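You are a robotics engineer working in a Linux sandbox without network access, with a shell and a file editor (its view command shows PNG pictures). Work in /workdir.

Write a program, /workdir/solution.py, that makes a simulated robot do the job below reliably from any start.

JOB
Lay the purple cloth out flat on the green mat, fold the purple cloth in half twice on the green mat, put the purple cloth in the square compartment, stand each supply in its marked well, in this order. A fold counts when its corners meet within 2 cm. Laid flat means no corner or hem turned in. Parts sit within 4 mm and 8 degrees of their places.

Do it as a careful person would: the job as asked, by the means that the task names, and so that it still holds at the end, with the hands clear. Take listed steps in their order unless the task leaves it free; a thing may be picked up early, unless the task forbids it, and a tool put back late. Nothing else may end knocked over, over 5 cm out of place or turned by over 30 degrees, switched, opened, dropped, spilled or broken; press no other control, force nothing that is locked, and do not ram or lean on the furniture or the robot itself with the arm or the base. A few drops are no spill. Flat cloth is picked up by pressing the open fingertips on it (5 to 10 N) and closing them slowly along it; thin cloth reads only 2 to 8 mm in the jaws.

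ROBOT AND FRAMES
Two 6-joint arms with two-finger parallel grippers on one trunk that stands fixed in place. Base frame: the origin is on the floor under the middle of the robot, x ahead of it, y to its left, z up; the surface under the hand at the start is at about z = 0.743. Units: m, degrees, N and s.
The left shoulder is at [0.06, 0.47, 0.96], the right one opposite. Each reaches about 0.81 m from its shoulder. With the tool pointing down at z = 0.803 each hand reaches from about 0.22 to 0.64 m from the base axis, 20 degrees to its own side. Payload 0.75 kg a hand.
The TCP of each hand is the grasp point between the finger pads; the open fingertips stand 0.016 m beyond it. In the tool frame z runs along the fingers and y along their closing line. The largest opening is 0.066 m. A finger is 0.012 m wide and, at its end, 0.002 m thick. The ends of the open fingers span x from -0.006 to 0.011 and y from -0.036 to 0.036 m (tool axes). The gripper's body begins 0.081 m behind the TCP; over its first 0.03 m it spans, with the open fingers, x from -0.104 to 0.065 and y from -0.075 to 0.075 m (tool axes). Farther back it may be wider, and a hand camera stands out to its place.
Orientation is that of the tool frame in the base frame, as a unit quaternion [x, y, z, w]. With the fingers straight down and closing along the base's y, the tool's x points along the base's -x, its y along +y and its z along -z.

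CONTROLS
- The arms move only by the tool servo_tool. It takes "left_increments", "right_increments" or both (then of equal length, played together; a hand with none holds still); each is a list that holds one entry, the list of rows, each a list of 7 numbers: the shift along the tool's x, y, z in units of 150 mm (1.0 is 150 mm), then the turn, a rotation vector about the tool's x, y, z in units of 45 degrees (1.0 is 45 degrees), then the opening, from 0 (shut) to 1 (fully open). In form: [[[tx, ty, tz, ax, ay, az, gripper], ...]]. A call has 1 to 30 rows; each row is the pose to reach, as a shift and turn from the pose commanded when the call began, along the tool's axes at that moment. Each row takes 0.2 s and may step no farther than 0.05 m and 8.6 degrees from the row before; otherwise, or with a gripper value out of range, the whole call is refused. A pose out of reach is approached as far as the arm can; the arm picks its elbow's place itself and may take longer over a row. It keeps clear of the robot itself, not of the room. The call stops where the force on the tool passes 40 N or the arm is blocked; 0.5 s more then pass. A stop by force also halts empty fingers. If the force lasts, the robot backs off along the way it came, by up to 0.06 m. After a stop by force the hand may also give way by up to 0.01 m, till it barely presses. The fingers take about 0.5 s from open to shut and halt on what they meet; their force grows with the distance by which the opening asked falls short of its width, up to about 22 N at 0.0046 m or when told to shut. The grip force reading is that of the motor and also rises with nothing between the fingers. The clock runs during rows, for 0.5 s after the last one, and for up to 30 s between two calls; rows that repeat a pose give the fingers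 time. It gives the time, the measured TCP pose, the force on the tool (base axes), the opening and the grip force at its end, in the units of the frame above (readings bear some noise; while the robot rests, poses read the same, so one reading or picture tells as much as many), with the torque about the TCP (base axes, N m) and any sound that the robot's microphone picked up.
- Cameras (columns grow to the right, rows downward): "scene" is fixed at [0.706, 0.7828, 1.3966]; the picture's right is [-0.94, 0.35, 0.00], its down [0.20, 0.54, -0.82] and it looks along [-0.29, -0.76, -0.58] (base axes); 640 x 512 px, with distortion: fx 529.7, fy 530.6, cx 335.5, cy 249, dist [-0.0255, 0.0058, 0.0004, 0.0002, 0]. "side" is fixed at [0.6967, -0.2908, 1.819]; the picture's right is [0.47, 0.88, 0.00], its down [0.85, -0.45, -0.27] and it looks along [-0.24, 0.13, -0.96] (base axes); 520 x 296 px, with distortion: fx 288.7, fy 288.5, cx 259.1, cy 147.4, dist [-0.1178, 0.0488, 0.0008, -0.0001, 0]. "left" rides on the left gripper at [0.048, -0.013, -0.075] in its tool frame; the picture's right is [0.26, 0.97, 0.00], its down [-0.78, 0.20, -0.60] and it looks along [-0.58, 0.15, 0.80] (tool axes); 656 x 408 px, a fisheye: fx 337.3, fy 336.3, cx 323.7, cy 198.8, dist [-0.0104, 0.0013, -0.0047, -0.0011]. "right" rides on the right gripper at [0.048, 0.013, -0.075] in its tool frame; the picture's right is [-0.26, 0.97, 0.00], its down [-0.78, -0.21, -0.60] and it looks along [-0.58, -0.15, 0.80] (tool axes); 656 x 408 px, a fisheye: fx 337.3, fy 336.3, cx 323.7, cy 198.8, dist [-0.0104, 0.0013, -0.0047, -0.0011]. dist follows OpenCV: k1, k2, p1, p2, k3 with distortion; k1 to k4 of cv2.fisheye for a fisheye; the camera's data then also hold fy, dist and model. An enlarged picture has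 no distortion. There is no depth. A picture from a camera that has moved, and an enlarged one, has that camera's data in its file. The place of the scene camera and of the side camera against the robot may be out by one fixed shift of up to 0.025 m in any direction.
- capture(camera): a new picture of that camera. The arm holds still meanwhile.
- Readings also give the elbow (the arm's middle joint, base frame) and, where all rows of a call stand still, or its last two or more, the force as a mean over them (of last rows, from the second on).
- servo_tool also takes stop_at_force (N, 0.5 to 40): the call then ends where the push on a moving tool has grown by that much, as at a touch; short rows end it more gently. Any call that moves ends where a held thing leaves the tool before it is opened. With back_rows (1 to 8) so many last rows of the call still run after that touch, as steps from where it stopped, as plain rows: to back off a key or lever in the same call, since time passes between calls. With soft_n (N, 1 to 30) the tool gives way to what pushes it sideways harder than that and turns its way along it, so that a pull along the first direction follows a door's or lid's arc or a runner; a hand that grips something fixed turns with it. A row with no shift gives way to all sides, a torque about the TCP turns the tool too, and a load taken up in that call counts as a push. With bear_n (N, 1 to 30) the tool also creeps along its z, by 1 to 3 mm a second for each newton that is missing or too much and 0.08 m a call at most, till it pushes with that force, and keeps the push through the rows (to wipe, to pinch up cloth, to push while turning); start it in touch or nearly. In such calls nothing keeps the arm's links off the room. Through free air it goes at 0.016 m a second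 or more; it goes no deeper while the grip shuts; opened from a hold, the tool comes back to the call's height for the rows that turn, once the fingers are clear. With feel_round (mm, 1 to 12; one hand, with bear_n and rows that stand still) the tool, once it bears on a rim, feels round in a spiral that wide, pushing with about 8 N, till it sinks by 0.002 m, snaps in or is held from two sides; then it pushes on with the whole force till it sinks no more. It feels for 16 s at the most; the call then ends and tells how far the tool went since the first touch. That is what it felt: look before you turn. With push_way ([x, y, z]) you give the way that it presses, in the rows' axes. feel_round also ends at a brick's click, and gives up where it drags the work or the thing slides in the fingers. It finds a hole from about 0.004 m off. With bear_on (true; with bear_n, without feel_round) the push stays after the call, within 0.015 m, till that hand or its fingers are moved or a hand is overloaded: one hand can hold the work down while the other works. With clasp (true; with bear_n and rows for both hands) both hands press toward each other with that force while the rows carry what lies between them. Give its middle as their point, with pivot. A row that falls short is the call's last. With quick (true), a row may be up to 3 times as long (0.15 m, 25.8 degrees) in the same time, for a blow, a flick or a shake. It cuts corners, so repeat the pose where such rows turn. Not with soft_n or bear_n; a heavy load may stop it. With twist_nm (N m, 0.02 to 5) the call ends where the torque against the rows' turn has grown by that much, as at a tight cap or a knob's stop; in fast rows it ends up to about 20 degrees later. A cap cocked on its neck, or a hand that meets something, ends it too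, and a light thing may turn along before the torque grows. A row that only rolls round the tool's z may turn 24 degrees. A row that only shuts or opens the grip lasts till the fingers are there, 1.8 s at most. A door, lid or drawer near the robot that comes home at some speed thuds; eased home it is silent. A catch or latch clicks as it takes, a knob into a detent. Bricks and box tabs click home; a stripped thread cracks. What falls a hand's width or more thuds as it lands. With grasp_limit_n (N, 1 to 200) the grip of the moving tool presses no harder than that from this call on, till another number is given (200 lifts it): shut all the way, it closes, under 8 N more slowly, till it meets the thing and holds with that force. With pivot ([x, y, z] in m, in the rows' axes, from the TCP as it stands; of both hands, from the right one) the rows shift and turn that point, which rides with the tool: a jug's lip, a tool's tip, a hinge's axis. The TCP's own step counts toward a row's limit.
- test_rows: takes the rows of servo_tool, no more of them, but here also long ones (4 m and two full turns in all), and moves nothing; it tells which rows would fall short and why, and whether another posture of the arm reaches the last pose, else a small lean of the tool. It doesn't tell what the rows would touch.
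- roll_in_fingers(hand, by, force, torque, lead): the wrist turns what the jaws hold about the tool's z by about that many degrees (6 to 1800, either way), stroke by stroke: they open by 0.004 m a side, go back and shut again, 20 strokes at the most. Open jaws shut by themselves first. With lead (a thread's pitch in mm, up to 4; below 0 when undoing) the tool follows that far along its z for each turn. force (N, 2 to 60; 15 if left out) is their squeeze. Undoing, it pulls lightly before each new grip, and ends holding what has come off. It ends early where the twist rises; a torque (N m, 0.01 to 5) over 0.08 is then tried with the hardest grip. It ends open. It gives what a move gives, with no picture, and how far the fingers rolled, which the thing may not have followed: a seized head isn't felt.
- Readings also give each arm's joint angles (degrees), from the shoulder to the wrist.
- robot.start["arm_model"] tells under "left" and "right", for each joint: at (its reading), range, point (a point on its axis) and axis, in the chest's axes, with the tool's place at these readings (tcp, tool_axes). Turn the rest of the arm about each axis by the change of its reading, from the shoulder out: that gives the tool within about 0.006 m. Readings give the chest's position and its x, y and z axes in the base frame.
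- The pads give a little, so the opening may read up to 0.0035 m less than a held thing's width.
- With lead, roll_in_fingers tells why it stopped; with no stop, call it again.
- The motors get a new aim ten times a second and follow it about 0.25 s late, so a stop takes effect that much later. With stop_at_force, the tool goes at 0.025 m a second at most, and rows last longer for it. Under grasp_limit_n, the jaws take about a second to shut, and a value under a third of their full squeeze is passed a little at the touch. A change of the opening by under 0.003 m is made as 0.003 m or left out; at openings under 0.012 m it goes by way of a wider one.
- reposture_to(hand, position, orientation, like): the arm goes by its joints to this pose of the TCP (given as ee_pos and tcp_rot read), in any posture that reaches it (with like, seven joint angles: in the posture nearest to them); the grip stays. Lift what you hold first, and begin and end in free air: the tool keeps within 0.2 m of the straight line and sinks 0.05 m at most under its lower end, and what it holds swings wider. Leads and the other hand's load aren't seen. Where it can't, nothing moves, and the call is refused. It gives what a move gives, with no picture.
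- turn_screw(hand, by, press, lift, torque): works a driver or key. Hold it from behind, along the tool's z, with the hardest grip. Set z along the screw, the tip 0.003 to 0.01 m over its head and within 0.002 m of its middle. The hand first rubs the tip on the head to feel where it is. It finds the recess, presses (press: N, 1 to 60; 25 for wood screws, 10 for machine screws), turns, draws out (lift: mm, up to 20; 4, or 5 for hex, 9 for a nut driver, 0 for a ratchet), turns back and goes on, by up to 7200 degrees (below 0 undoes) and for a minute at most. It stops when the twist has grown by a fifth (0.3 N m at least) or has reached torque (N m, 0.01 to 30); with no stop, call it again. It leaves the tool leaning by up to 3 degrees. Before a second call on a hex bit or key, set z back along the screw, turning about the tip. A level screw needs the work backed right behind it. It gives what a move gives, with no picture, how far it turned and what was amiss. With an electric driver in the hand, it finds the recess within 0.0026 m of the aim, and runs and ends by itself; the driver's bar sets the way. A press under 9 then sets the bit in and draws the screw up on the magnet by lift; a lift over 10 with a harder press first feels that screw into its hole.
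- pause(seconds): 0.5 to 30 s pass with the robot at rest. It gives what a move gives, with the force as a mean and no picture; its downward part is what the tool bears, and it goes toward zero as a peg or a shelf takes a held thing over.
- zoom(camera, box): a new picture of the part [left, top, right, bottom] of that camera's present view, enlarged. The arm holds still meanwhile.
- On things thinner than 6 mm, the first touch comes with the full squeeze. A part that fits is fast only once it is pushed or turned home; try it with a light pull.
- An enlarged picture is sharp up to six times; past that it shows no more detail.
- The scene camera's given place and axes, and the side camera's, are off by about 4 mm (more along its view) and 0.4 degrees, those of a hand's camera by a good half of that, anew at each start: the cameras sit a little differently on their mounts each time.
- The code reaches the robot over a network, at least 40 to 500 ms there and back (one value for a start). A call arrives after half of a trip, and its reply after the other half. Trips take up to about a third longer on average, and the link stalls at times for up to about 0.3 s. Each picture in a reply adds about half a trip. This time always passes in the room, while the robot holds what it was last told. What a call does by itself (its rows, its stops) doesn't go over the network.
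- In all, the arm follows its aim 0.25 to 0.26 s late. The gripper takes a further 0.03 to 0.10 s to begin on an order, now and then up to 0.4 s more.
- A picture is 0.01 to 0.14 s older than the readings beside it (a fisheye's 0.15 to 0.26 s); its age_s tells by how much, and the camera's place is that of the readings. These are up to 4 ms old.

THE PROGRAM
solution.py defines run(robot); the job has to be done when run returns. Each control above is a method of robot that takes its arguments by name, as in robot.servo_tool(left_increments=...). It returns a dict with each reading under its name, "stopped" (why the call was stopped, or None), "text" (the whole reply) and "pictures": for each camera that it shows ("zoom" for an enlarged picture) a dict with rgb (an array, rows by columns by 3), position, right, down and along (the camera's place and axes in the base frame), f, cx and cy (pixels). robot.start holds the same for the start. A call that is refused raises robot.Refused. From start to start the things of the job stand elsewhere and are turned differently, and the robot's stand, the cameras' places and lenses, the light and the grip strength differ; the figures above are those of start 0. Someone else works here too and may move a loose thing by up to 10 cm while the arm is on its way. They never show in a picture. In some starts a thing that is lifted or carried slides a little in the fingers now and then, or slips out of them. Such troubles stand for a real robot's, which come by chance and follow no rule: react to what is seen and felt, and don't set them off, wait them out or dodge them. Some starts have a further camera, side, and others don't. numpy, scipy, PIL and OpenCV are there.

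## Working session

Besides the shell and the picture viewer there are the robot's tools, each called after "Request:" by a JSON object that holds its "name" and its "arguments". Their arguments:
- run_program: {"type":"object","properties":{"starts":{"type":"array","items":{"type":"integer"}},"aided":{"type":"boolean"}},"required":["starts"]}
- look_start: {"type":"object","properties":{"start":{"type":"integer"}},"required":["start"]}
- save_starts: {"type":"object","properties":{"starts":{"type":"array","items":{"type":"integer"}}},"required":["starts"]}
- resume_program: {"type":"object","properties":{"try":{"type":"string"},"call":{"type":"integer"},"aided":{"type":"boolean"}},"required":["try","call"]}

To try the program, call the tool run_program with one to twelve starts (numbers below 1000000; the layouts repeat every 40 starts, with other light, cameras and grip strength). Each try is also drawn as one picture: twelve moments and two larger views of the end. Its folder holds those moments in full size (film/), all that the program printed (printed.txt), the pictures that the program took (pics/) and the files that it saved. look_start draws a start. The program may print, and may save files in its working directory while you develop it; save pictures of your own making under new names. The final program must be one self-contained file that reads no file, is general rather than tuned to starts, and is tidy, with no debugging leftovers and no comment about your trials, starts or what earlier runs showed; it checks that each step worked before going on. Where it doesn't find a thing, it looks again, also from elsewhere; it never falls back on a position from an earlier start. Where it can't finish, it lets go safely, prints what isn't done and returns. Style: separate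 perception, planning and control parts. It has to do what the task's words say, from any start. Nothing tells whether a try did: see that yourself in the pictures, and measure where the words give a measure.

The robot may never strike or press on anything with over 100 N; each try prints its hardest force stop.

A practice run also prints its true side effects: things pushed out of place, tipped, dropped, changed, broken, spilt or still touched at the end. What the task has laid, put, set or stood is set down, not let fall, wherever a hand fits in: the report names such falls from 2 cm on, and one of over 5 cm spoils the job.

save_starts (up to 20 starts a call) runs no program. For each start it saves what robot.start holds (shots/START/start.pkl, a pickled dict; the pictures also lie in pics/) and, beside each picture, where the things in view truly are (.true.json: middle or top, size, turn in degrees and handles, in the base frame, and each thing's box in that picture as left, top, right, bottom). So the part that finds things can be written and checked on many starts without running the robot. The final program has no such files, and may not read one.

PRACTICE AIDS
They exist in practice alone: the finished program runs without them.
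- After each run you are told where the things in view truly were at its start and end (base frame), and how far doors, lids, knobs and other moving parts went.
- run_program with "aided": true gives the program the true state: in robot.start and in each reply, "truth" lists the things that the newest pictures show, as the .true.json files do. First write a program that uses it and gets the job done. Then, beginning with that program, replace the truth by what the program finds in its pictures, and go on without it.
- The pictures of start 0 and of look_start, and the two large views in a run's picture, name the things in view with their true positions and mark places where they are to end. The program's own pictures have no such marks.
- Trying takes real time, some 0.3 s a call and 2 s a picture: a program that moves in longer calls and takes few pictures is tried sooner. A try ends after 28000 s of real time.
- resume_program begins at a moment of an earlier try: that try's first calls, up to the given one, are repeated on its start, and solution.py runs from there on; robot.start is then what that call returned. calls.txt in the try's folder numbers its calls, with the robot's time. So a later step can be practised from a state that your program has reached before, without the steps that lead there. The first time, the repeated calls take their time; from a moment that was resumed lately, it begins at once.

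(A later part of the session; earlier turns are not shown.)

```bash
cd /workdir/dev; cat src/60_rig.py src/75_cloth_moves.py
```

```text
# ======================================================================================
# Control: motion and cameras
# ======================================================================================

ROW_SHIFT = 0.049
ROW_TURN = math.radians(8.4)
JOINT_FRICTION = np.radians([0.15, 0.9, 0.5, 0.25, 0.3, 0.3])
JOINT_STIFFNESS = np.array([150.0, 500.0, 420.0, 40.0, 80.0, 40.0])
USUAL_POSTURE = [0.0, 0.0, 0.0, 90.0, 0.0, 80.0, 0.0]


class Rig:
    """Moves the fingertips to true poses in the table frame and takes corrected pictures.

    The table frame is the base frame, turned about the mat's middle to lie square with the mat.
    """

    def __init__(self, robot):
        self.robot = robot
        self.state = robot.start
        self.fixed = [c for c in ("scene", "side") if c in robot.start["pictures"]]
        self.gain = {}
        self.camera_fix = {c: np.eye(4) for c in self.fixed}
        self.opening = {h: float(np.clip(self.state[h + "_opening"], 0, FULL_OPENING)) for h in HANDS}
        self.droop = {h: np.zeros(6) for h in HANDS}
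        self.adrift = set()
        self.set_frame(np.eye(4))
        self.command = {h: self.base_reading(h) for h in HANDS}

    def set_frame(self, frame):
        self.frame = frame
        start = self.robot.start
        chest = frame @ pose(start["chest position"], np.array(start["chest axes"]).T)
        self.arms = {h: Arm(start["arm_model"][h], chest) for h in HANDS}

    # ---- readings

    def base_reading(self, hand):
        return pose(self.state[hand + "_ee_pos"], Rotation.from_quat(self.state[hand + "_tcp_rot"]).as_matrix())

    def reading(self, hand):
        return self.frame @ self.base_reading(hand)

    def tips(self, hand):
        return self.arms[hand].tips_at(self.reading(hand))

    def place(self, hand):
        return self.tips(hand)[:3, 3]

    def gap(self, hand):
        return self.state[hand + "_opening"]

    def force(self, hand):
        return self.frame[:3, :3] @ self.state.get(hand + "_mean force", self.state[hand + "_force"])

    # ---- motion

    def pause(self, seconds=0.5):
        self.state = self.robot.pause(seconds=seconds)

    def commands_for(self, hand, path, rest):
        """Base-frame commands that lead the joints by their friction and droop along a fingertip path."""
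        arm, before, commands = self.arms[hand], self.reading(hand), []
        for tips in path:
            aim = arm.reading_for(tips)
            jacobian = arm.jacobian(aim)
            travel = np.linalg.lstsq(jacobian, twist_between(before, aim), rcond=0.01)[0]
            lead = JOINT_FRICTION * np.tanh(travel / JOINT_FRICTION * 2)
            commands.append(nudge(jacobian @ (lead + self.droop[hand]), aim[:3, 3]) @ aim)
            before = aim
        if rest:
            commands += [commands[-1], nudge(arm.jacobian(before) @ self.droop[hand], before[:3, 3]) @ before]
        return [np.linalg.inv(self.frame) @ c for c in commands]

    def send(self, commands, openings, **options):
        """Play base-frame commands, split so that every row and call is within the limits."""
        hands = list(commands)
        stretch = 3 if options.get("quick") else 1
        rows, before = [], self.command
        for k in range(len(commands[hands[0]])):
            moves = {h: twist_between(before[h], commands[h][k]) for h in hands}
            parts = int(max(max(length(m[:3]) / ROW_SHIFT, length(m[3:]) / ROW_TURN)
                            for m in moves.values()) / stretch) + 1
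            rows += [{h: (nudge(moves[h] * part / parts, before[h][:3, 3]) @ before[h],
                          openings[h][min(k, len(openings[h]) - 1)]) for h in hands}
                     for part in range(1, parts + 1)]
            before = {h: commands[h][k] for h in hands}
        for first in range(0, len(rows), 30):
            increments = {}
            for h in hands:
                origin, listed = np.linalg.inv(self.command[h]), []
                for row in rows[first:first + 30]:
                    self.command[h], self.opening[h] = row[h]
                    step = origin @ self.command[h]
                    listed.append([*(step[:3, 3] / 0.15), *(np.degrees(turn_vector(step[:3, :3])) / 45),
                                   np.clip(self.opening[h] / FULL_OPENING, 0, 1)])
                increments[h + "_increments"] = [np.array(listed).tolist()]
            self.state = self.robot.servo_tool(**increments, **options)
            if self.state["stopped"] or "out of reach" in self.state["text"]:
                self.command.update({h: self.base_reading(h) for h in hands})
                self.adrift.update(hands)
                return False
        return True

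    def reposture(self, hand, tips):
        """Go by the joints to a pose in free air; after that the commanded pose is known exactly."""
        command = self.commands_for(hand, [tips], True)[-1]
        try:
            self.state = self.robot.reposture_to(hand=hand, position=command[:3, 3].tolist(), like=USUAL_POSTURE,
                                                 orientation=Rotation.from_matrix(command[:3, :3]).as_quat().tolist())
        except self.robot.Refused:
            return
        self.command[hand] = self.base_reading(hand) if self.state["stopped"] else command
        self.adrift.discard(hand)

    def follow(self, paths, opening=None, rest=False, **options):
        """Play fingertip paths of equal length, one pose a row; False if the robot stopped short.

        `opening` is a width, or one width a row. With `rest` the arms end without drift.
        """
        commands = {h: self.commands_for(h, path, rest) for h, path in paths.items()}
        openings = {h: np.atleast_1d(self.opening[h] if opening is None else opening) for h in paths}
        return self.send(commands, openings, **options)

    def route(self, stops, pace=0.045):
        """Paths through each hand's list of poses, the hands passing their n-th poses together."""
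        paths = {h: [self.tips(h)] for h in stops}
        for leg in zip(*stops.values()):
            moves = [twist_between(paths[h][-1], t) for h, t in zip(stops, leg)]
            count = int(max(max(length(m[:3]) / pace, length(m[3:]) / (0.92 * ROW_TURN)) for m in moves)) + 1
            for h, t in zip(stops, leg):
                paths[h] += self.arms[h].sweep(paths[h][-1], t, count)
        return {h: path[1:] for h, path in paths.items()}

    def go(self, stops, opening=None, pace=0.045, rest=False, **options):
        """Move through free air; coming to rest also teaches how far the joints droop."""
        done = self.follow(self.route(stops, pace), opening, rest, **options)
        if done and rest:
            for h, poses in stops.items():
                self.droop[h] += 0.7 * np.clip(self.joint_error(h, poses[-1]), -0.04, 0.04)
        return done

    def joint_error(self, hand, tips):
        aim = self.arms[hand].reading_for(tips)
        return np.linalg.lstsq(self.arms[hand].jacobian(aim), twist_between(self.reading(hand), aim), rcond=0.01)[0]

    def settle(self, goals, tolerance, tries=3):
        """Correct the hands' poses until their fingertips are within the tolerance."""
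        for _ in range(tries):
            if all(length(self.place(h) - t[:3, 3]) < tolerance for h, t in goals.items()):
                break
            self.go({h: [t] for h, t in goals.items()}, rest=True)

    def push_along(self, shifts, opening=None, **options):
        """Play shifts from the present commands, one a row, as for pressing or gripping where the arms stand."""
        commands = {h: [shifted(self.command[h], s @ self.frame[:3, :3]) for s in rows] for h, rows in shifts.items()}
        openings = {h: np.atleast_1d(self.opening[h] if opening is None else opening) for h in shifts}
        return self.send(commands, openings, **options)

    def push(self, shifts, opening=None, rows=1, **options):
        return self.push_along({h: [shift] * rows for h, shift in shifts.items()}, opening, **options)

    def give(self, hand, force):
        """The shift of the command that makes the soft joints exert this force at the fingertips."""
        lever = self.arms[hand].jacobian(self.reading(hand))[:3]
        return lever @ (lever.T @ force / JOINT_STIFFNESS)

    def grip(self, hands, opening, **options):
        return self.push({h: np.zeros(3) for h in hands}, opening, np.size(opening), **options)

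    # ---- pictures

    def develop(self, camera, picture):
        view = View(picture, self.frame)
        fix = self.camera_fix[camera] if camera in self.fixed else self.arms[camera].correction(self.reading(camera))
        view.pose = fix @ view.nominal
        if self.gain.get(camera) is None:
            self.gain[camera] = colour_gain(view)
        if self.gain[camera] is not None:
            view.rgb = view.rgb * self.gain[camera]
        return view

    def first_view(self, camera):
        return self.develop(camera, self.robot.start["pictures"][camera])

    def look(self, camera):
        return self.develop(camera, self.robot.capture(camera=camera)["pictures"][camera])

    def look_at(self, camera, points):
        """A fixed camera's picture, enlarged to the part that holds the points."""
        whole = self.first_view(camera)
        pixels = whole.project(points)
        low = np.clip(pixels.min(0), 0, whole.size - 40)
        high = np.clip(pixels.max(0), low + 40, whole.size)
        box = [int(v) for v in (*low, *high)]
        return self.develop(camera, self.robot.zoom(camera=camera, box=box)["pictures"]["zoom"])
# ======================================================================================
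# Control: handling the cloth
# ======================================================================================

EMPTY_GAP = 0.0007
PRESS_FORCE = 9.0
GATHERED_GAP = 0.010
TAUT_FORCE = 3.5


def survey(rig, mat):
    """The cloth's silhouette on the mat, with the hands parked."""
    region = at_height(box_corners(mat, MAT_HALF + 0.04), MAT_Z)
    return Silhouette([rig.look_at(camera, region) for camera in rig.fixed], mat)


def holding(rig, hands):
    return all(rig.gap(h) > EMPTY_GAP for h in hands)


def travel(rig, holds, **options):
    """Pass through a list of holds in free air."""
    holds = [reachable(rig.arms, hold) for hold in holds]
    return rig.go({h: [hold[h] for hold in holds] for h in holds[0]}, **options)


def touch(rig, hold, force):
    """From just above the poses, press the fingertips on the table."""
    if not rig.follow({h: [shifted(t, UP * 0.004), shifted(t, rig.give(h, -UP * force / 2))] for h, t in hold.items()}):
        return False
    say("touch", err(rig, hold), [rig.force(h).round(1) for h in hold])  #D
    for _ in range(2):
        excess = {h: rig.force(h) - UP * force for h in hold}
        shifts = {h: rig.give(h, 0.6 * np.clip(f, -7, 7)) for h, f in excess.items() if length(f / [4, 4, 2]) > 1}
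        if shifts and not rig.push(shifts):
            return False
    say("  force", err(rig, hold), [rig.force(h).round(1) for h in hold], "level", [round(float(rig.tips(h)[2, 1]) * 57.3, 1) for h in hold])  #D
    return True


def press(rig, hold, opening, force=PRESS_FORCE):
    """Come down on the poses from above and press the fingertips on the table."""
    hover = moved(hold, UP * 0.014)
    if not travel(rig, [moved(hold, UP * 0.08), hover], opening=opening, rest=True):
        return False
    rig.settle(reachable(rig.arms, hover), 0.002, 2)
    return touch(rig, hold, force)


def shut_on_cloth(rig, hands, inward=None):
    """Gather the cloth with the pressing fingertips, then ease them as they shut and lift them a little.

    Where a hand has an `inward` way, its finger on that side stays put and the other one sweeps up to it.
    """
    opening = max(rig.opening[h] for h in hands)
    widths = np.linspace(opening, GATHERED_GAP, 7)[1:]
    way = {h: (inward or {}).get(h, np.zeros(3)) for h in hands}
    rig.push_along({h: [way[h] * (opening - w) / 2 + rig.give(h, 2 * way[h]) + UP * 0.0005 * (k % 2)
                        for k, w in enumerate(widths)] for h in hands}, widths)
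    say("  gathered", [(mm(rig.place(h)), rig.force(h).round(1), rig.gap(h)) for h in hands])  #D
    rig.push_along({h: [way[h] * 0.003 + rig.give(h, (UP * PRESS_FORCE - 2 * way[h]) * ease) + UP * z for ease, z in
                        ((0.4, 0), (0.6, 0), (0.7, 0), (1, 0), (1, 0.004), (1, 0.012), (1, 0.026))] for h in hands},
                   [GATHERED_GAP, 0.0])


def pinch(rig, hold, opening=PINCH_OPENING, inward=None):
    """Pinch up the cloth at the poses; True if each hand has some."""
    if not press(rig, hold, opening):
        return False
    shut_on_cloth(rig, hold, inward)
    say("pinched", [(rig.gap(h), round(yaw_and_lean(t[:3, :3])[0]), round(length(yaw_and_lean(t[:3, :3])[1]))) for h, t in hold.items()])  #D
    return holding(rig, hold)


def put_back(rig, hold):
    """Give up a hold where it was taken."""
    if max(rig.opening[h] for h in hold) < 0.001:
        travel(rig, [moved(hold, UP * 0.008)])
        rig.grip(hold, 0.03)
    park(rig, hold)


def tension(rig):
    line = unit(rig.base_reading("left")[:3, 3] - rig.base_reading("right")[:3, 3])
    return line @ np.subtract(rig.state["right_force"], rig.state["left_force"]) / 2


def stretch(rig, hold, widest):
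    """Draw the hands apart until the cloth between them is just taut; gives the width gained."""
    extra = 0.0
    while tension(rig) < TAUT_FORCE and length(line_of(hold)) + extra < widest and holding(rig, hold):
        extra += 0.016
        travel(rig, [widened(hold, extra)])
    say("  taut", round(length(line_of(hold)) + extra, 3), round(tension(rig), 1), [rig.gap(h) for h in hold])  #D
    return extra - np.clip(0.002 * (tension(rig) - 1.5), 0.0, 0.02)


def trail(rig, hand, mat):
    """Let the cloth hang from one hand, then draw it along the mat so that its lowest corner trails."""
    arm, side = rig.arms[hand], SIDE[hand]
    near, far = max(mat[0] - 0.17, 0.27), min(mat[0] + 0.19, 0.65)
    places = [at_height(rig.place(hand), max(rig.place(hand)[2] - MAT_Z, 0.10)), at_height(mat, 0.44),
              [near, mat[1] - 0.19 * side, 0.46], [near + 0.05, mat[1] + 0.02 * side, 0.30],
              [far - 0.02, mat[1] + 0.18 * side, 0.035], [far, mat[1] + 0.19 * side, 0.008]]
    poses = [arm.reaching(np.add(place, UP * MAT_Z)) for place in places]
    rig.go({hand: poses})
    wipe_off(rig, {hand: poses[-1]}, {hand: heading(30 * side)})
    park(rig, [hand])


def wipe_off(rig, hold, outward, opening=0.03):
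    """Open the jaws while moving on just above the table, so that the cloth in them is laid outward."""
    holds = [reachable(rig.arms, {h: shifted(t, outward[h] * d) for h, t in hold.items()})
             for d in (0.004, 0.01, 0.018, 0.028, 0.04)]
    rig.follow({h: [step[h] for step in holds] for h in hold}, np.array([0.0, 0.4, 0.6, 0.8, 1.0]) * opening)


def hang_out(rig, hold, away, mat, least_width, widest):
    """Let the cloth hang taut between the hands and draw it down on the mat, toward +x or -x; gives the end hold."""
    drop = CLOTH_SIDE - 0.03
    last = work_centre(mat) + [-CLOTH_SIDE / 2 + 0.028, 0.0, 0.008]
    if away > 0:
        last[0] = min(mat[0] + 0.20, 0.64)
    run = abs(np.clip(last[0] - away * (drop + 0.11), *HANG_RANGE) - last[0])
    way = heading(90 - 90 * away)
    start, first = middle_of(hold) + UP * 0.08, last - way * run + UP * (drop + 0.04)
    extra = max(least_width - length(line_of(hold)), 0.0)
    rise = [widened(squared_up(rig.arms, hold, start + share * (first - start), share), share * extra)
            for share in (0.5, 1.0)]
    travel(rig, [moved(hold, UP * 0.08)] + rise)
    end = moved(widened(rise[-1], stretch(rig, rise[-1], widest)), last - first)
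    travel(rig, draping(end, way, drop, run))
    end = reachable(rig.arms, end)
    say("laid", err(rig, end), away, round(tension(rig), 1), [rig.gap(h) for h in hold])  #D
    return end


def spread(rig, hold, body, mat):
    """Spread the cloth from two pinches, the same side up."""
    away = 1.0 if (body - middle_of(hold)[:2]) @ across(line_of(hold)[:2]) > 0 else -1.0
    end = hang_out(rig, hold, away, mat, 0.22, 0.40)
    wipe_off(rig, end, {h: unit([away, 0.4 * SIDE[h], 0.0]) for h in HANDS})
    park(rig)


def fetch_heap(rig, mat, bite):
    centre = mat + [0.08, 0.35, 0.0]
    shape = Silhouette([rig.look_at(camera, at_height(box_corners(centre, 0.22), MAT_Z)) for camera in rig.fixed], centre, z=MAT_Z)
    tips = shape.tips()
    spot = shape.outline[max(tips, key=lambda k: length(shape.outline[k] - shape.centre) - shape.angles(0.02)[k] / 2000 - 0.3 * (shape.outline[k, 1] - shape.centre[1]))]
    hold = moved(single_hold(rig.arms, shape, spot, bite, ["left"]), UP * (TABLE_Z - MAT_Z))
    draw(shape, hold, "heap")  #D
    if pinch(rig, hold):
        rig.go({"left": [rig.arms["left"].reaching(at_height(shape.centre + [0.02, -0.05], MAT_Z + 0.42))]})
        trail(rig, "left", mat)
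        return True
    put_back(rig, hold)


def open_up(rig, mat):
    last_move, last_area, misses = "trail", 0.0, 0
    for count in range(12):
        shape = survey(rig, mat)
        report("%d after %s: area %.2f" % (count, last_move, shape.area / CLOTH_SIDE ** 2))  #D
        if shape.area > 0.8 * CLOTH_SIDE ** 2:
            draw(shape, {}, "flat")  #D
            return shape
        stuck = last_move == "hem" and shape.area < min(last_area * 1.1, 0.65 * CLOTH_SIDE ** 2)
        last_area, bite = shape.area, 0.008 + 0.002 * (misses % 4)
        pairs = [("hem", spots) for odds, spots in likely_hems(shape) if odds > -0.3 and not stuck]
        near, far = farthest_pair(shape)
        if last_move != "skew" and length(shape.outline[near] - shape.outline[far]) > 1.08 * CLOTH_SIDE:
            pairs += [("skew", [shape.along(far), shape.along(near, d)]) for d in (0.07, -0.07)]
        pairs += [("hem", spots) for odds, spots in likely_hems(shape)[:1] if odds > -1.0 and last_move == "skew"]
        holds = itertools.chain(((move, double_hold(rig.arms, shape, spots, bite)) for move, spots in pairs),
                                (("trail", single_hold(rig.arms, shape, shape.outline[k], bite)) for k in (near, far)))
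        move, hold = next(((m, h) for m, h in holds if h), (None, None))
        draw(shape, hold, move)  #D
        if not pinch(rig, hold):
            put_back(rig, hold)
            misses += 1
            last_move = "miss"
            continue
        last_move, misses = move, 0
        if move == "trail":
            trail(rig, *hold, mat)
        else:
            spread(rig, hold, shape.centre, mat)
```

Request:
{"name": "resume_program", "arguments": {"try": "015_start9", "call": 103, "aided": true}}

```text
start 9: the program ran to its end; ended at 263 s after 65 calls; force stops 0; side effects: none; picture: runs/016_start9/film.png
truly, at the start (base frame, m): purple cloth middle [0.543, 0.315, 0.764], its own corners [[0.48, 0.409, 0.741], [0.48, 0.29, 0.741], [0.474, 0.235, 0.743], [0.617, 0.385, 0.747]], 20% lying open; green mat top [0.425, -0.04, 0.743], turned -90.0 degrees; square compartment top [0.452, -0.395, 0.745], turned -90.0 degrees; small foam ball middle [0.387, 0.381, 0.762], turned -85.0 degrees; small glue pot middle [0.262, 0.223, 0.761], turned 122.0 degrees; blue pin tube middle [0.279, 0.403, 0.764], turned -134.0 degrees; red ribbon roll middle [0.391, 0.236, 0.755], turned 4.0 degrees; gold thread bobbin middle [0.299, 0.287, 0.76], turned -27.0 degrees
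truly, at the end (base frame, m): purple cloth middle [0.407, -0.06, 0.747], its own corners [[0.27, -0.153, 0.744], [0.271, -0.143, 0.753], [0.382, 0.101, 0.751], [0.398, 0.105, 0.748]], 47% lying open; green mat top [0.425, -0.04, 0.743], turned -90.0 degrees; square compartment top [0.452, -0.395, 0.745], turned -90.0 degrees; small foam ball middle [0.387, 0.381, 0.762], turned -85.0 degrees; small glue pot middle [0.262, 0.223, 0.761], turned 122.0 degrees; blue pin tube middle [0.279, 0.403, 0.764], turned -134.0 degrees; red ribbon roll middle [0.391, 0.236, 0.755], turned 4.0 degrees; gold thread bobbin middle [0.299, 0.287, 0.76], turned -27.0 degrees; wooden kit case middle [0.41, -0.395, 0.752], turned -90.0 degrees
```

```bash
cd /workdir/dev; cat common.py common2.py common3.py
```

```text
def corner_frame(cs, h, near=True):
    k = int((cs[:, 1] * SIDE[h] + (-1 if near else 1) * cs[:, 0]).argmax())
    a, b = (unit(at_height(cs[j % 4] - cs[k], 0)) for j in (k + 1, k - 1))
    if abs(a[0]) < abs(b[0]): a, b = b, a
    return k, at_height(cs[k], MAT_Z), a, b
KINDS = {"xout": ("x", 0.028), "x": ("x", 0.050), "dout": ("d", 0.039), "diag": ("d", 0.058), "yout": ("y", 0.028), "y": ("y", 0.050), "xs": ("x", 0.017), "ds": ("d", 0.027), "ys": ("y", 0.017)}
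def corner_hold(rig, cs, kind, near=True):
    hold, out = {}, {}; axis, bite = KINDS[kind]
    for h in HANDS:
        k, c, ex, ey = corner_frame(cs, h, near); w = {"x": ex, "y": ey, "d": unit(ex + ey)}[axis]
        hold[h] = closing_along(rig.arms[h], c + w * (bite - PINCH_OPENING / 2) + 0.014 * {"x": ey, "y": ex, "d": 0}[axis], w); out[h] = -w
    return (hold, out) if all(t is not None for t in hold.values()) else (None, None)
def picture(rig, mat, name, centre=None):
    centre = mat if centre is None else centre
    shape = Silhouette([rig.look_at("side", at_height(box_corners(centre, MAT_HALF + 0.04), MAT_Z))], centre); draw(shape, {}, name); report(name); return shape
def slide(rig, hold, shift, force=4.0):
    if press(rig, hold, 0.0, force):
        rig.send({h: [shifted(rig.command[h], shift[h] * s) for s in np.linspace(0, 1, 7)[1:]] for h in hold}, {h: [0.0] for h in hold})
        say("slid", [rig.state[h + "_force"] for h in hold])
    park(rig, hold)
def spread_of(cs): return mm(length(cs[:, None, :2] - cs[:, :2]).max())
def hang_fold(rig, hold, end, way, opening, run=0.23, name=""):
    if not pinch(rig, hold, opening):
        say("RES pinchfail", name); put_back(rig, hold); return False
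    drop = CLOTH_SIDE / 2 - opening / 2
    if len(hold) == 2: hold = widened(hold, 0.003)
    legs = draping(end, way, drop, run)
    travel(rig, [moved(hold, UP * 0.05), moved(hold, UP * (drop + 0.025)), legs[0]], pace=0.03); snapshot(rig, SPY.mat, name + "_hang")
    travel(rig, legs[1:], pace=0.025); say("laid", err(rig, end), [rig.gap(h) for h in hold])
    wipe_off(rig, reachable(rig.arms, end), {h: way for h in hold}, 0.022); park(rig, hold); return True
def leaning(point, yaw, lean):
    return pose(point, tool_axes(yaw, length(lean[:2]), bearing(lean)))
def near_edge(q):
    k = int(np.argmin([(q[k] + q[(k + 1) % 4])[0] for k in range(4)])); return k, (k + 1) % 4
def hem_hold(rig, shape, ends, insets, bite, opening, tilts=(0, 0)):
    """ends: left hand's corner, right hand's corner"""
    e = unit(ends[1] - ends[0]); w = across(e); w = w * np.sign(w @ (shape.centre - ends[0])); hold = {}
    for h, c, inset, tilt in zip(HANDS, ends, insets, tilts):
        hold[h] = closing_along(rig.arms[h], at_height(shape.entry(c + SIDE[h] * inset * e, w) + w * (bite - opening / 2), MAT_Z), w, tilt)
    return hold if all(t is not None for t in hold.values()) and room_between(rig.arms, hold) > 0.012 else None
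def let_go(rig, hold, way, opening=0.014, ahead=0.035, rise=0.008):
    steps = [reachable(rig.arms, moved(hold, way * ahead * a + UP * rise * b)) for a, b in ((0, 0), (0.05, 0), (0.25, 0.1), (0.6, 0.4), (1, 1))]
    rig.follow({h: [s[h] for s in steps] for h in hold}, [opening] * 4 + [opening + 0.012])
def rel(name, ks=None):
    cs = true_corners(); say("   ", name, mm(cs[0] - SPY.mat), mm(cs[1:] - cs[0]))
def sides(q): return mm(length(q - np.roll(q, -1, 0)))
def open_up2(rig, mat, inset, kind):
    last_move, last_area, misses = "trail", 0.0, 0
    for count in range(10):
        shape = survey(rig, mat)
        report("%d after %s: area %.2f" % (count, last_move, shape.area / CLOTH_SIDE ** 2))
        if shape.area > 0.78 * CLOTH_SIDE ** 2:
            draw(shape, {}, "flat"); say("RES open", kind, count); return shape
        stuck = last_move == "hem" and shape.area < min(last_area * 1.1, 0.65 * CLOTH_SIDE ** 2)
        last_area, bite = shape.area, 0.008 + 0.002 * (misses % 4)
        pairs = [("hem", spots) for odds, spots in likely_hems(shape) if odds > -0.3 and not stuck]
        near, far = farthest_pair(shape)
        if last_move != "skew" and length(shape.outline[near] - shape.outline[far]) > 1.06 * CLOTH_SIDE:
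            pairs += [("skew", [shape.along(far, -np.sign(d) * inset), shape.along(near, d)]) for d in (0.07, -0.07)]
        pairs += [("hem", spots) for odds, spots in likely_hems(shape)[:1] if odds > -1.0 and last_move == "skew"]
        def inward(spots):
            ks = [int(length(shape.outline - s).argmin()) for s in spots]
            return [min((shape.along(k, d) for d in (inset, -inset)), key=lambda p: length(p - o)) for k, o in zip(ks, spots[::-1])]
        pairs = [(m, inward(s) if m == "hem" else s) for m, s in pairs]
        holds = itertools.chain(((move, (pleat_hold if kind == 'Y' else double_hold)(rig.arms, shape, spots, bite)) for move, spots in pairs),
                                (("trail", single_hold(rig.arms, shape, shape.along(k, inset), bite)) for k in (near, far)))
        move, hold = next(((m, h) for m, h in holds if h), (None, None))
        draw(shape, hold, move)
        if not pinch(rig, hold, 0.036 if kind == 'Y' and len(hold) == 2 else PINCH_OPENING):
            put_back(rig, hold); misses += 1; last_move = "miss"; continue
        last_move, misses = move, 0
        if move == "trail": trail(rig, *hold, mat)
        else: spread(rig, hold, shape.centre, mat)
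def fetch2(rig, mat, bite, inset):
    centre = mat + [0.08, 0.35, 0.0]
    shape = Silhouette([rig.look_at(camera, at_height(box_corners(centre, 0.22), MAT_Z)) for camera in rig.fixed], centre, z=MAT_Z)
    k = max(shape.tips(), key=lambda k: length(shape.outline[k] - shape.centre) - shape.angles(0.02)[k] / 2000 - 0.3 * (shape.outline[k, 1] - shape.centre[1]))
    spot = shape.outline[k] + inset * unit(shape.along(k, 0.04) + shape.along(k, -0.04) - 2 * shape.outline[k])
    hold = moved(single_hold(rig.arms, shape, spot, bite, ["left"]), UP * (TABLE_Z - MAT_Z)); draw(shape, hold, "heap")
    if pinch(rig, hold):
        rig.go({"left": [rig.arms["left"].reaching(at_height(shape.centre + [0.02, -0.05], MAT_Z + 0.42))]}); trail(rig, "left", mat); return True
    put_back(rig, hold)
def chew(rig, hold):
    for _ in range(2):
        thick = [h for h in hold if rig.gap(h) > 0.0055]
        if thick:
            for h in thick: rig.grip([h], [rig.gap(h) + 0.003, 0.0, 0.0])
            say("RES chew", [rig.gap(h) for h in hold])
def pat(rig, hold, force=4.0):
    press(rig, hold, 0.0, force); travel(rig, [moved(hold, UP * 0.04)])
def fold1(rig, mat, shape, n, cycle):
    q = shape.quadrangle(); hold = {}; opening = 0.04
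    for h in HANDS:
        k, c, ex, ey = corner_frame(q, h); hold[h] = closing_along(rig.arms[h], (c + corner_frame(q, h, False)[1]) / 2 + 0.015 * ey, ex)
    if not pinch(rig, hold, opening): say("RES pinchfail F1"); put_back(rig, hold); return None
    hold = widened(hold, 0.002); w = length(line_of(hold)); d, way = heading(65), heading(-25); drop = CLOTH_SIDE / 2 - opening / 2
    centre = np.array([max(0.46, mat[0] - 0.05), mat[1] + 0.03, MAT_Z]); last = centre + way * (CLOTH_SIDE / 4 - opening / 2) + UP * 0.008
    end = {h: leaning(last + SIDE[h] * d * w / 2, -25 - 90 * SIDE[h], -way * 20 * (h == "right")) for h in HANDS}
    legs = draping(end, way, drop, 0.19)
    travel(rig, [moved(hold, UP * 0.05), moved(hold, UP * (drop + 0.025)), legs[0]], pace=0.025); rig.pause(1.0); rel("F1 hang")
    travel(rig, legs[1:], pace=0.022); rel("F1 laid"); say("laid", err(rig, end))
    let_go(rig, end, way, ahead=0.03, rise=0.012); rel("F1 free"); park(rig)
    shape = picture(rig, mat, "F1"); cs = true_corners(); cs = cs[(cs @ d).argsort()]; B = np.array([way, d, UP]); q = shape.quadrangle()
    say("RES fold1", mm(B @ (cs[0] - cs[1])), mm(B @ (cs[2] - cs[3])), "z", mm(cs[:, 2] - MAT_Z), "sides", sides(q), "cf", mm(shape.faults()[0]))
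    return shape
def strip_corners(shape):
    """near end left, near end right, far end right, far end left"""
    q = shape.quadrangle(); k = int(((q - shape.centre) @ heading(-160)[:2]).argmax()); return np.roll(q, -k, 0)
def open_up3(rig, mat, inset=0.032, force=False):
    last_move, last_area, misses, held = "trail", 0.0, 0, getattr(SPY, "held", None) if force else None
    for count in range(10):
        shape = survey(rig, mat); share = shape.area / CLOTH_SIDE ** 2
        report("%d after %s: area %.2f" % (count, last_move, share))
        if share > 0.9 and min(sides(shape.quadrangle())) > 300 and shape.faults()[0].max() < 0.02 and not (force and count == 0):
            say("RES open", count); return shape
        stuck = last_move == "hem" and shape.area < min(last_area * 1.1, 0.65 * CLOTH_SIDE ** 2)
        last_area, bite = shape.area, 0.008 + 0.002 * (misses % 4)
        hems = likely_hems(shape)
        if share > 0.65:
            hems = sorted(((max(odds, 0.0) * 0.3 + 3 - 12 * max(0.98 - length(s[1] - s[0]) / CLOTH_SIDE, 0) - 1.0 * (held is not None and length(s.mean(0) - held) < 0.08) - 0.5 * abs(unit(s[1] - s[0])[0]), s) for odds, s in hems if odds > -1.5), key=lambda x: -x[0])
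        pairs = [("hem", spots) for odds, spots in hems if odds > -0.3 and not stuck]
        near, far = farthest_pair(shape)
        if last_move != "skew" and length(shape.outline[near] - shape.outline[far]) > 1.06 * CLOTH_SIDE:
            pairs += [("skew", [shape.along(far, -np.sign(d) * inset), shape.along(near, d)]) for d in (0.07, -0.07)]
        pairs += [("hem", spots) for odds, spots in hems[:1] if odds > -1.0 and last_move == "skew"]
        def inward(spots):
            ks = [int(length(shape.outline - s).argmin()) for s in spots]
            return [min((shape.along(k, d) for d in (inset, -inset)), key=lambda p: length(p - o)) for k, o in zip(ks, spots[::-1])]
        pairs = [(m, inward(s) if m == "hem" else s) for m, s in pairs]
        holds = itertools.chain(((move, double_hold(rig.arms, shape, spots, bite)) for move, spots in pairs),
                                (("trail", single_hold(rig.arms, shape, shape.along(k, inset), bite)) for k in (near, far)))
        move, hold = next(((m, h) for m, h in holds if h), (None, None))
        draw(shape, hold, move)
        if not pinch(rig, hold):
            say("RES pinchfail", move); put_back(rig, hold); misses += 1; last_move = "miss"; continue
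        last_move, misses = move, 0
        if move == "trail": trail(rig, *hold, mat); held = None
        else:
            away = 1.0 if (shape.centre - middle_of(hold)[:2]) @ across(line_of(hold)[:2]) > 0 else -1.0
            end = hang_out(rig, hold, away, mat, 0.22, 0.40); SPY.held = held = middle_of(end)[:2]
            wipe_off(rig, end, {h: unit([away, 0.4 * SIDE[h], 0.0]) for h in HANDS}); park(rig)
def judge(rig, mat, tag, shape=None):
    if shape is None: shape = picture(rig, mat, tag)
    else: draw(shape, {}, tag)
    q = shape.quadrangle(); a, b = near_edge(q); cf, ef = (np.roll(f, -a) for f in shape.faults()); q = np.roll(q, -a, 0)
    cs = true_corners(); order = [int(length(cs[:, :2] - c).argmin()) for c in q]; shape.q, shape.cf, shape.ef = q, cf, ef
    say("RES", tag, "cf", mm(cf), "ef", mm(ef), "z", mm(cs[order, 2] - MAT_Z), "sides", sides(q), "true", sides(cs[order, :2]), SPY.truth["purple cloth"]["lies_open"], mm(shape.centre - mat[:2])); return shape
def iron(rig, mat, shape, away):
    q = shape.q; hold, ps = {}, {}; c = work_centre(mat); inset = 0.02
    for h, (n, f, o) in zip(HANDS, ((0, 3, 1), (1, 2, 0)) if away < 0 else ((3, 0, 2), (2, 1, 3))):
        ex, ey = unit(q[f] - q[n]), unit(q[o] - q[n]); p = at_height(shape.entry(q[n] + inset * ey, ex) + 0.012 * ex, MAT_Z); ps[h] = p
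    x = np.mean([p[0] for p in ps.values()]); goal = c[0] + away * (CLOTH_SIDE / 2 - 0.01); goal = x + away * max(away * (goal - x), 0.03)
    w = np.clip(length(ps["left"] - ps["right"]) + 0.002, CLOTH_SIDE - 2 * inset + 0.008, 1.0); shift = {h: np.array([goal, c[1] + SIDE[h] * w / 2, MAT_Z]) - ps[h] for h in HANDS}
    for h in HANDS:
        for back in np.arange(0, 0.2, 0.005):
            far = ps[h] + shift[h] * (away > 0) - [back, 0, 0]; t = rig.arms[h].reaching(far)
            if length(t[:3, 3] - far) < 0.001: break
        hold[h] = shifted(t, -shift[h]) if away > 0 else level_pose(rig.arms[h], ps[h], -10 * SIDE[h])
        if hold[h] is None: say("RES no iron"); return
    slide(rig, hold, shift, 5.0)
def is_flat(shape, mat, slack=0.0):
    return min(sides(shape.q)) > 328 - slack * 1000 and shape.cf.max() < 0.0075 + slack and shape.ef.max() < 0.0055 + slack and (np.abs(shape.q - mat[:2]) < MAT_HALF + 0.003).all()
def smooth_corner(rig, shape, k):
    q = shape.q; h = "left" if k in (0, 3) else "right"; c = at_height(q[k], MAT_Z); w = unit(at_height(shape.centre - q[k], 0)); arm = rig.arms[h]
    P = lambda s, z: arm.reaching(c + w * s + UP * z, arm.azimuth(c) + wrap(bearing(w) + 90 - arm.azimuth(c), 180.0))
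    rig.go({h: [P(0.05, 0.08), P(0.05, 0.005)]}, opening=0.0, rest=True); rig.settle({h: P(0.05, 0.005)}, 0.001, 1)
    for s in (0.022, 0.009):
        rig.go({h: [P(s, 0.005)]}, pace=0.008); touch(rig, {h: P(s, 0)}, 4.0); rig.go({h: [P(s, 0.005)]})
    park(rig, [h])
def flatten(rig, mat):
    for attempt in range(3):
        shape = open_up3(rig, mat, force=attempt > 0)
        if shape is None: return None
        shape = judge(rig, mat, "opened", shape)
        for _ in range(2):
            if is_flat(shape, mat): return shape
            away = -1 if shape.centre[0] > work_centre(mat)[0] - 0.005 else 1
            iron(rig, mat, shape, away); shape = judge(rig, mat, "iron%+d" % away)
        bad = np.flatnonzero(shape.cf > 0.0075)
        for k in bad: smooth_corner(rig, shape, k)
        if len(bad): shape = judge(rig, mat, "smooth")
        if is_flat(shape, mat, 0.003 + 0.002 * attempt): return shape
    return shape
def fold1(rig, mat, shape, y, bias):
    q = shape.quadrangle(); hold = {}; opening = 0.04
    for h in HANDS:
        k, c, ex, ey = corner_frame(q, h); hold[h] = closing_along(rig.arms[h], (c + corner_frame(q, h, False)[1]) / 2 + 0.015 * ey - ex * bias / 2, ex)
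    if not pinch(rig, hold, opening): say("RES pinchfail F1"); put_back(rig, hold); return None
    hold = widened(hold, 0.002); w = length(line_of(hold)); d, way = heading(65), heading(-25); drop = CLOTH_SIDE / 2 - opening / 2
    centre = np.array([max(0.44 if y < 0 else 0.455, mat[0] - 0.075), mat[1] + y, MAT_Z]); last = centre + way * (CLOTH_SIDE / 4 - opening / 2) + UP * 0.008
    end = {h: leaning(last + SIDE[h] * d * w / 2, -25 - 90 * SIDE[h], -way * 20 * (h == "right")) for h in HANDS}
    legs = draping(end, way, drop, 0.19)
    travel(rig, [moved(hold, UP * 0.05), moved(hold, UP * (drop + 0.025)), legs[0]], pace=0.025); rig.pause(1.0)
    travel(rig, legs[1:], pace=0.022); let_go(rig, end, way, ahead=0.03, rise=0.012); park(rig)
    shape = picture(rig, mat, "F1"); cs = true_corners(); cs = cs[(cs @ d).argsort()]; B = np.array([way, d, UP]); q = shape.quadrangle()
    top = lambda v: mm(B @ v * np.sign(v[2] + 1e-6))
    say("RES fold1", mm(bias), top(cs[0] - cs[1]), top(cs[2] - cs[3]), "z", mm(cs[:, 2] - MAT_Z), "sides", sides(q), "cf", mm(shape.faults()[0]), "off", mm(B @ (at_height(shape.centre, MAT_Z) - centre))[:2])
    return shape
def rolled(tips, inward, degrees): return pose(tips[:3, 3], turn(np.cross(inward, UP) * math.radians(degrees)) @ tips[:3, :3])
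def verdict(rig, mat, name, B):
    park(rig); closeup(rig, true(SPY.truth["purple cloth"]["centre"]), "close_" + name, 0.09); shape = picture(rig, mat, "F2_" + name); cs = true_corners(); cs = cs[cs[:, 2].argsort()]
    say("RES fold2", name, "2D", spread_of(cs), "3D", mm(length(cs[:, None] - cs).max()), mm((cs - at_height(cs.mean(0), MAT_Z)) @ B.T), "sides", sides(shape.quadrangle()), "top", mm(SPY.truth["purple cloth"].get("top_z", 0) - MAT_Z)); return shape
def fold2_hang(rig, mat, shape, kind, v):
    q = strip_corners(shape); d = at_height(unit(q[3] + q[2] - q[0] - q[1]), 0); e = np.cross(d, UP)
    a, b = at_height(shape.entry((q[0] + q[3]) / 2, e[:2]), MAT_Z), at_height(shape.entry((q[1] + q[2]) / 2, -e[:2]), MAT_Z)
    cs = true_corners(); order = (cs @ d).argsort(); B = np.array([e, d, UP])
    def state(tag):
        cs = true_corners(); say("RES   ", tag, mm((cs[order] - at_height(cs.mean(0), MAT_Z)) @ B.T), "spread", spread_of(cs))
    if kind == "P":
        opening, tilt, inward = 0.04, (24, 34)[int(v // 2 % 2 or mat[0] > 0.5)], None; name = "P%d_%d" % (v % 2, tilt); drop = CLOTH_SIDE / 2 - opening / 2
        hold = {"left": closing_along(rig.arms["left"], a + 0.008 * e, d, tilt), "right": closing_along(rig.arms["right"], b - 0.015 * e, d)}
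    else:
        bite = (0.024, 0.03)[v % 2]; roll = (3.5, 6)[v // 2 % 2]; opening = bite + 0.008; inward = {"left": e, "right": -e}; name = "S%d_%d" % (bite * 1000, roll); drop = CLOTH_SIDE / 2 - 0.005
        hold = {h: leaning(p + inward[h] * (bite - opening / 2), bearing(-SIDE[h] * d), -SIDE[h] * d * 32) for h, p in zip(HANDS, (a, b))}
        hold = {h: rolled(t, inward[h], roll * (1 if h == "left" else 0.5)) for h, t in hold.items()}
    if any(t is None for t in hold.values()): say("RES no reach"); return None
    after = {h: shifted(t, (inward or {}).get(h, 0) * opening / 2) for h, t in hold.items()}
    say("RES hang", name, "room", mm(room_between(rig.arms, after)), "hem", mm((cs[order] - a) @ e), [mm(np.array([yaw_and_lean(t[:3, :3])[0], length(yaw_and_lean(t[:3, :3])[1])]) / 1000) for t in hold.values()])
    if room_between(rig.arms, after) < 0.008: say("RES no room"); return None
    draw(shape, hold, "F2plan")
    press(rig, hold, opening); keep(rig.look("left"), "press_" + name); shut_on_cloth(rig, hold, inward); say("RES    pinched", [rig.gap(h) for h in HANDS])
    if not holding(rig, hold): say("RES pinchfail F2"); put_back(rig, after); return None
    hold = after; chew(rig, hold); end = moved(hold, UP * 0.011 - d * 0.08); legs = draping(end, -d, drop, 0.19)
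    travel(rig, [moved(hold, UP * 0.05), moved(hold, UP * (drop + 0.025)), legs[0]], pace=0.022); rig.pause(1.0); state("hang"); closeup(rig, middle_of(legs[0]) - UP * 0.07, "hang_" + name, 0.1)
    travel(rig, legs[1:], pace=0.02); state("laid")
    if kind == "P": let_go(rig, end, -d, opening=0.016, ahead=0.03, rise=0.016)
    else: wipe_off(rig, end, {h: -inward[h] + UP * 0.1 for h in HANDS}, 0.03)
    state("free"); return verdict(rig, mat, name, B)
def fold2_carry(rig, mat, shape, v):
    inset, roll, bite = (0.032, 0.02)[v % 2], (3.5, 6)[v // 2 % 2], 0.028
    q = strip_corners(shape); d = at_height(unit(q[3] + q[2] - q[0] - q[1]), 0); e = np.cross(d, UP); opening = bite + 0.008; name = "C%d_%d" % (inset * 1000, roll); tilt = 30
    hold = {h: leaning(at_height(shape.entry(c + SIDE[h] * i * e[:2], d[:2]), MAT_Z) + d * (bite - opening / 2), bearing(e), e * t) for h, c, i, t in zip(HANDS, q, (inset, 0.016), (36, -8))}
    say("RES room", mm(room_between(rig.arms, hold)))
    if room_between(rig.arms, hold) < 0.01: say("RES no room"); return None
    hold["left"] = rolled(hold["left"], d, roll)
    cs = true_corners(); held = (cs @ d).argsort()[:2]; lying = (cs @ d).argsort()[2:]; held = held[cs[held, 2].argsort()]; before = cs[lying].mean(0); B = np.array([e, d, UP])
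    def state(tag):
        cs = true_corners(); m = at_height(cs[lying].mean(0), MAT_Z); say("RES   ", tag, "held", mm((cs[held] - m) @ B.T), "moved", mm(B @ (m - before))[:2], "spread", spread_of(cs))
    draw(shape, hold, "F2plan"); say("RES carry", name)
    ok = pinch(rig, hold, opening, {h: d for h in HANDS}); say("RES    pinched", [rig.gap(h) for h in HANDS], mm((true_corners()[held] - rig.place("left")) @ B.T))
    if not ok: say("RES pinchfail F2"); put_back(rig, hold); return None
    hold = moved(hold, d * opening / 2); yaw = bearing(e)
    def posed(points, t): return {"left": leaning(points["left"], yaw, e * 40 - d * t), "right": leaning(points["right"], yaw, d * 0.0)}
    p0 = {h: t[:3, 3] for h, t in hold.items()}
    top = {h: p + d * 0.015 + UP * 0.115 for h, p in p0.items()}
    travel(rig, [moved(hold, UP * 0.05), posed(top, 0), posed({h: p + d * 0.05 - UP * 0.015 for h, p in top.items()}, 0)], pace=0.025); state("lifted")
    before = true_corners()[lying].mean(0); w = length(line_of(hold))
    def goal():
        p = at_height(true_corners()[lying].mean(0), MAT_Z) + e * (inset - 0.008) - d * (bite - 0.008); return {"left": p, "right": p + e * w}
    g = goal(); end = reachable(rig.arms, posed({h: p + UP * 0.013 for h, p in g.items()}, tilt))
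    travel(rig, [posed({h: p - d * 0.045 + UP * 0.06 for h, p in g.items()}, tilt), posed({h: p - d * 0.012 + UP * 0.028 for h, p in g.items()}, tilt), end], pace=0.02, rest=True); state("laid")
    rig.grip(["right"], [0.034] * 2); travel(rig, [{"right": shifted(end["right"], UP * 0.04)}])
    let_go(rig, {"left": end["left"]}, d, opening=0.026, ahead=0.035, rise=0.016); state("free")
    return verdict(rig, mat, name, B)
```

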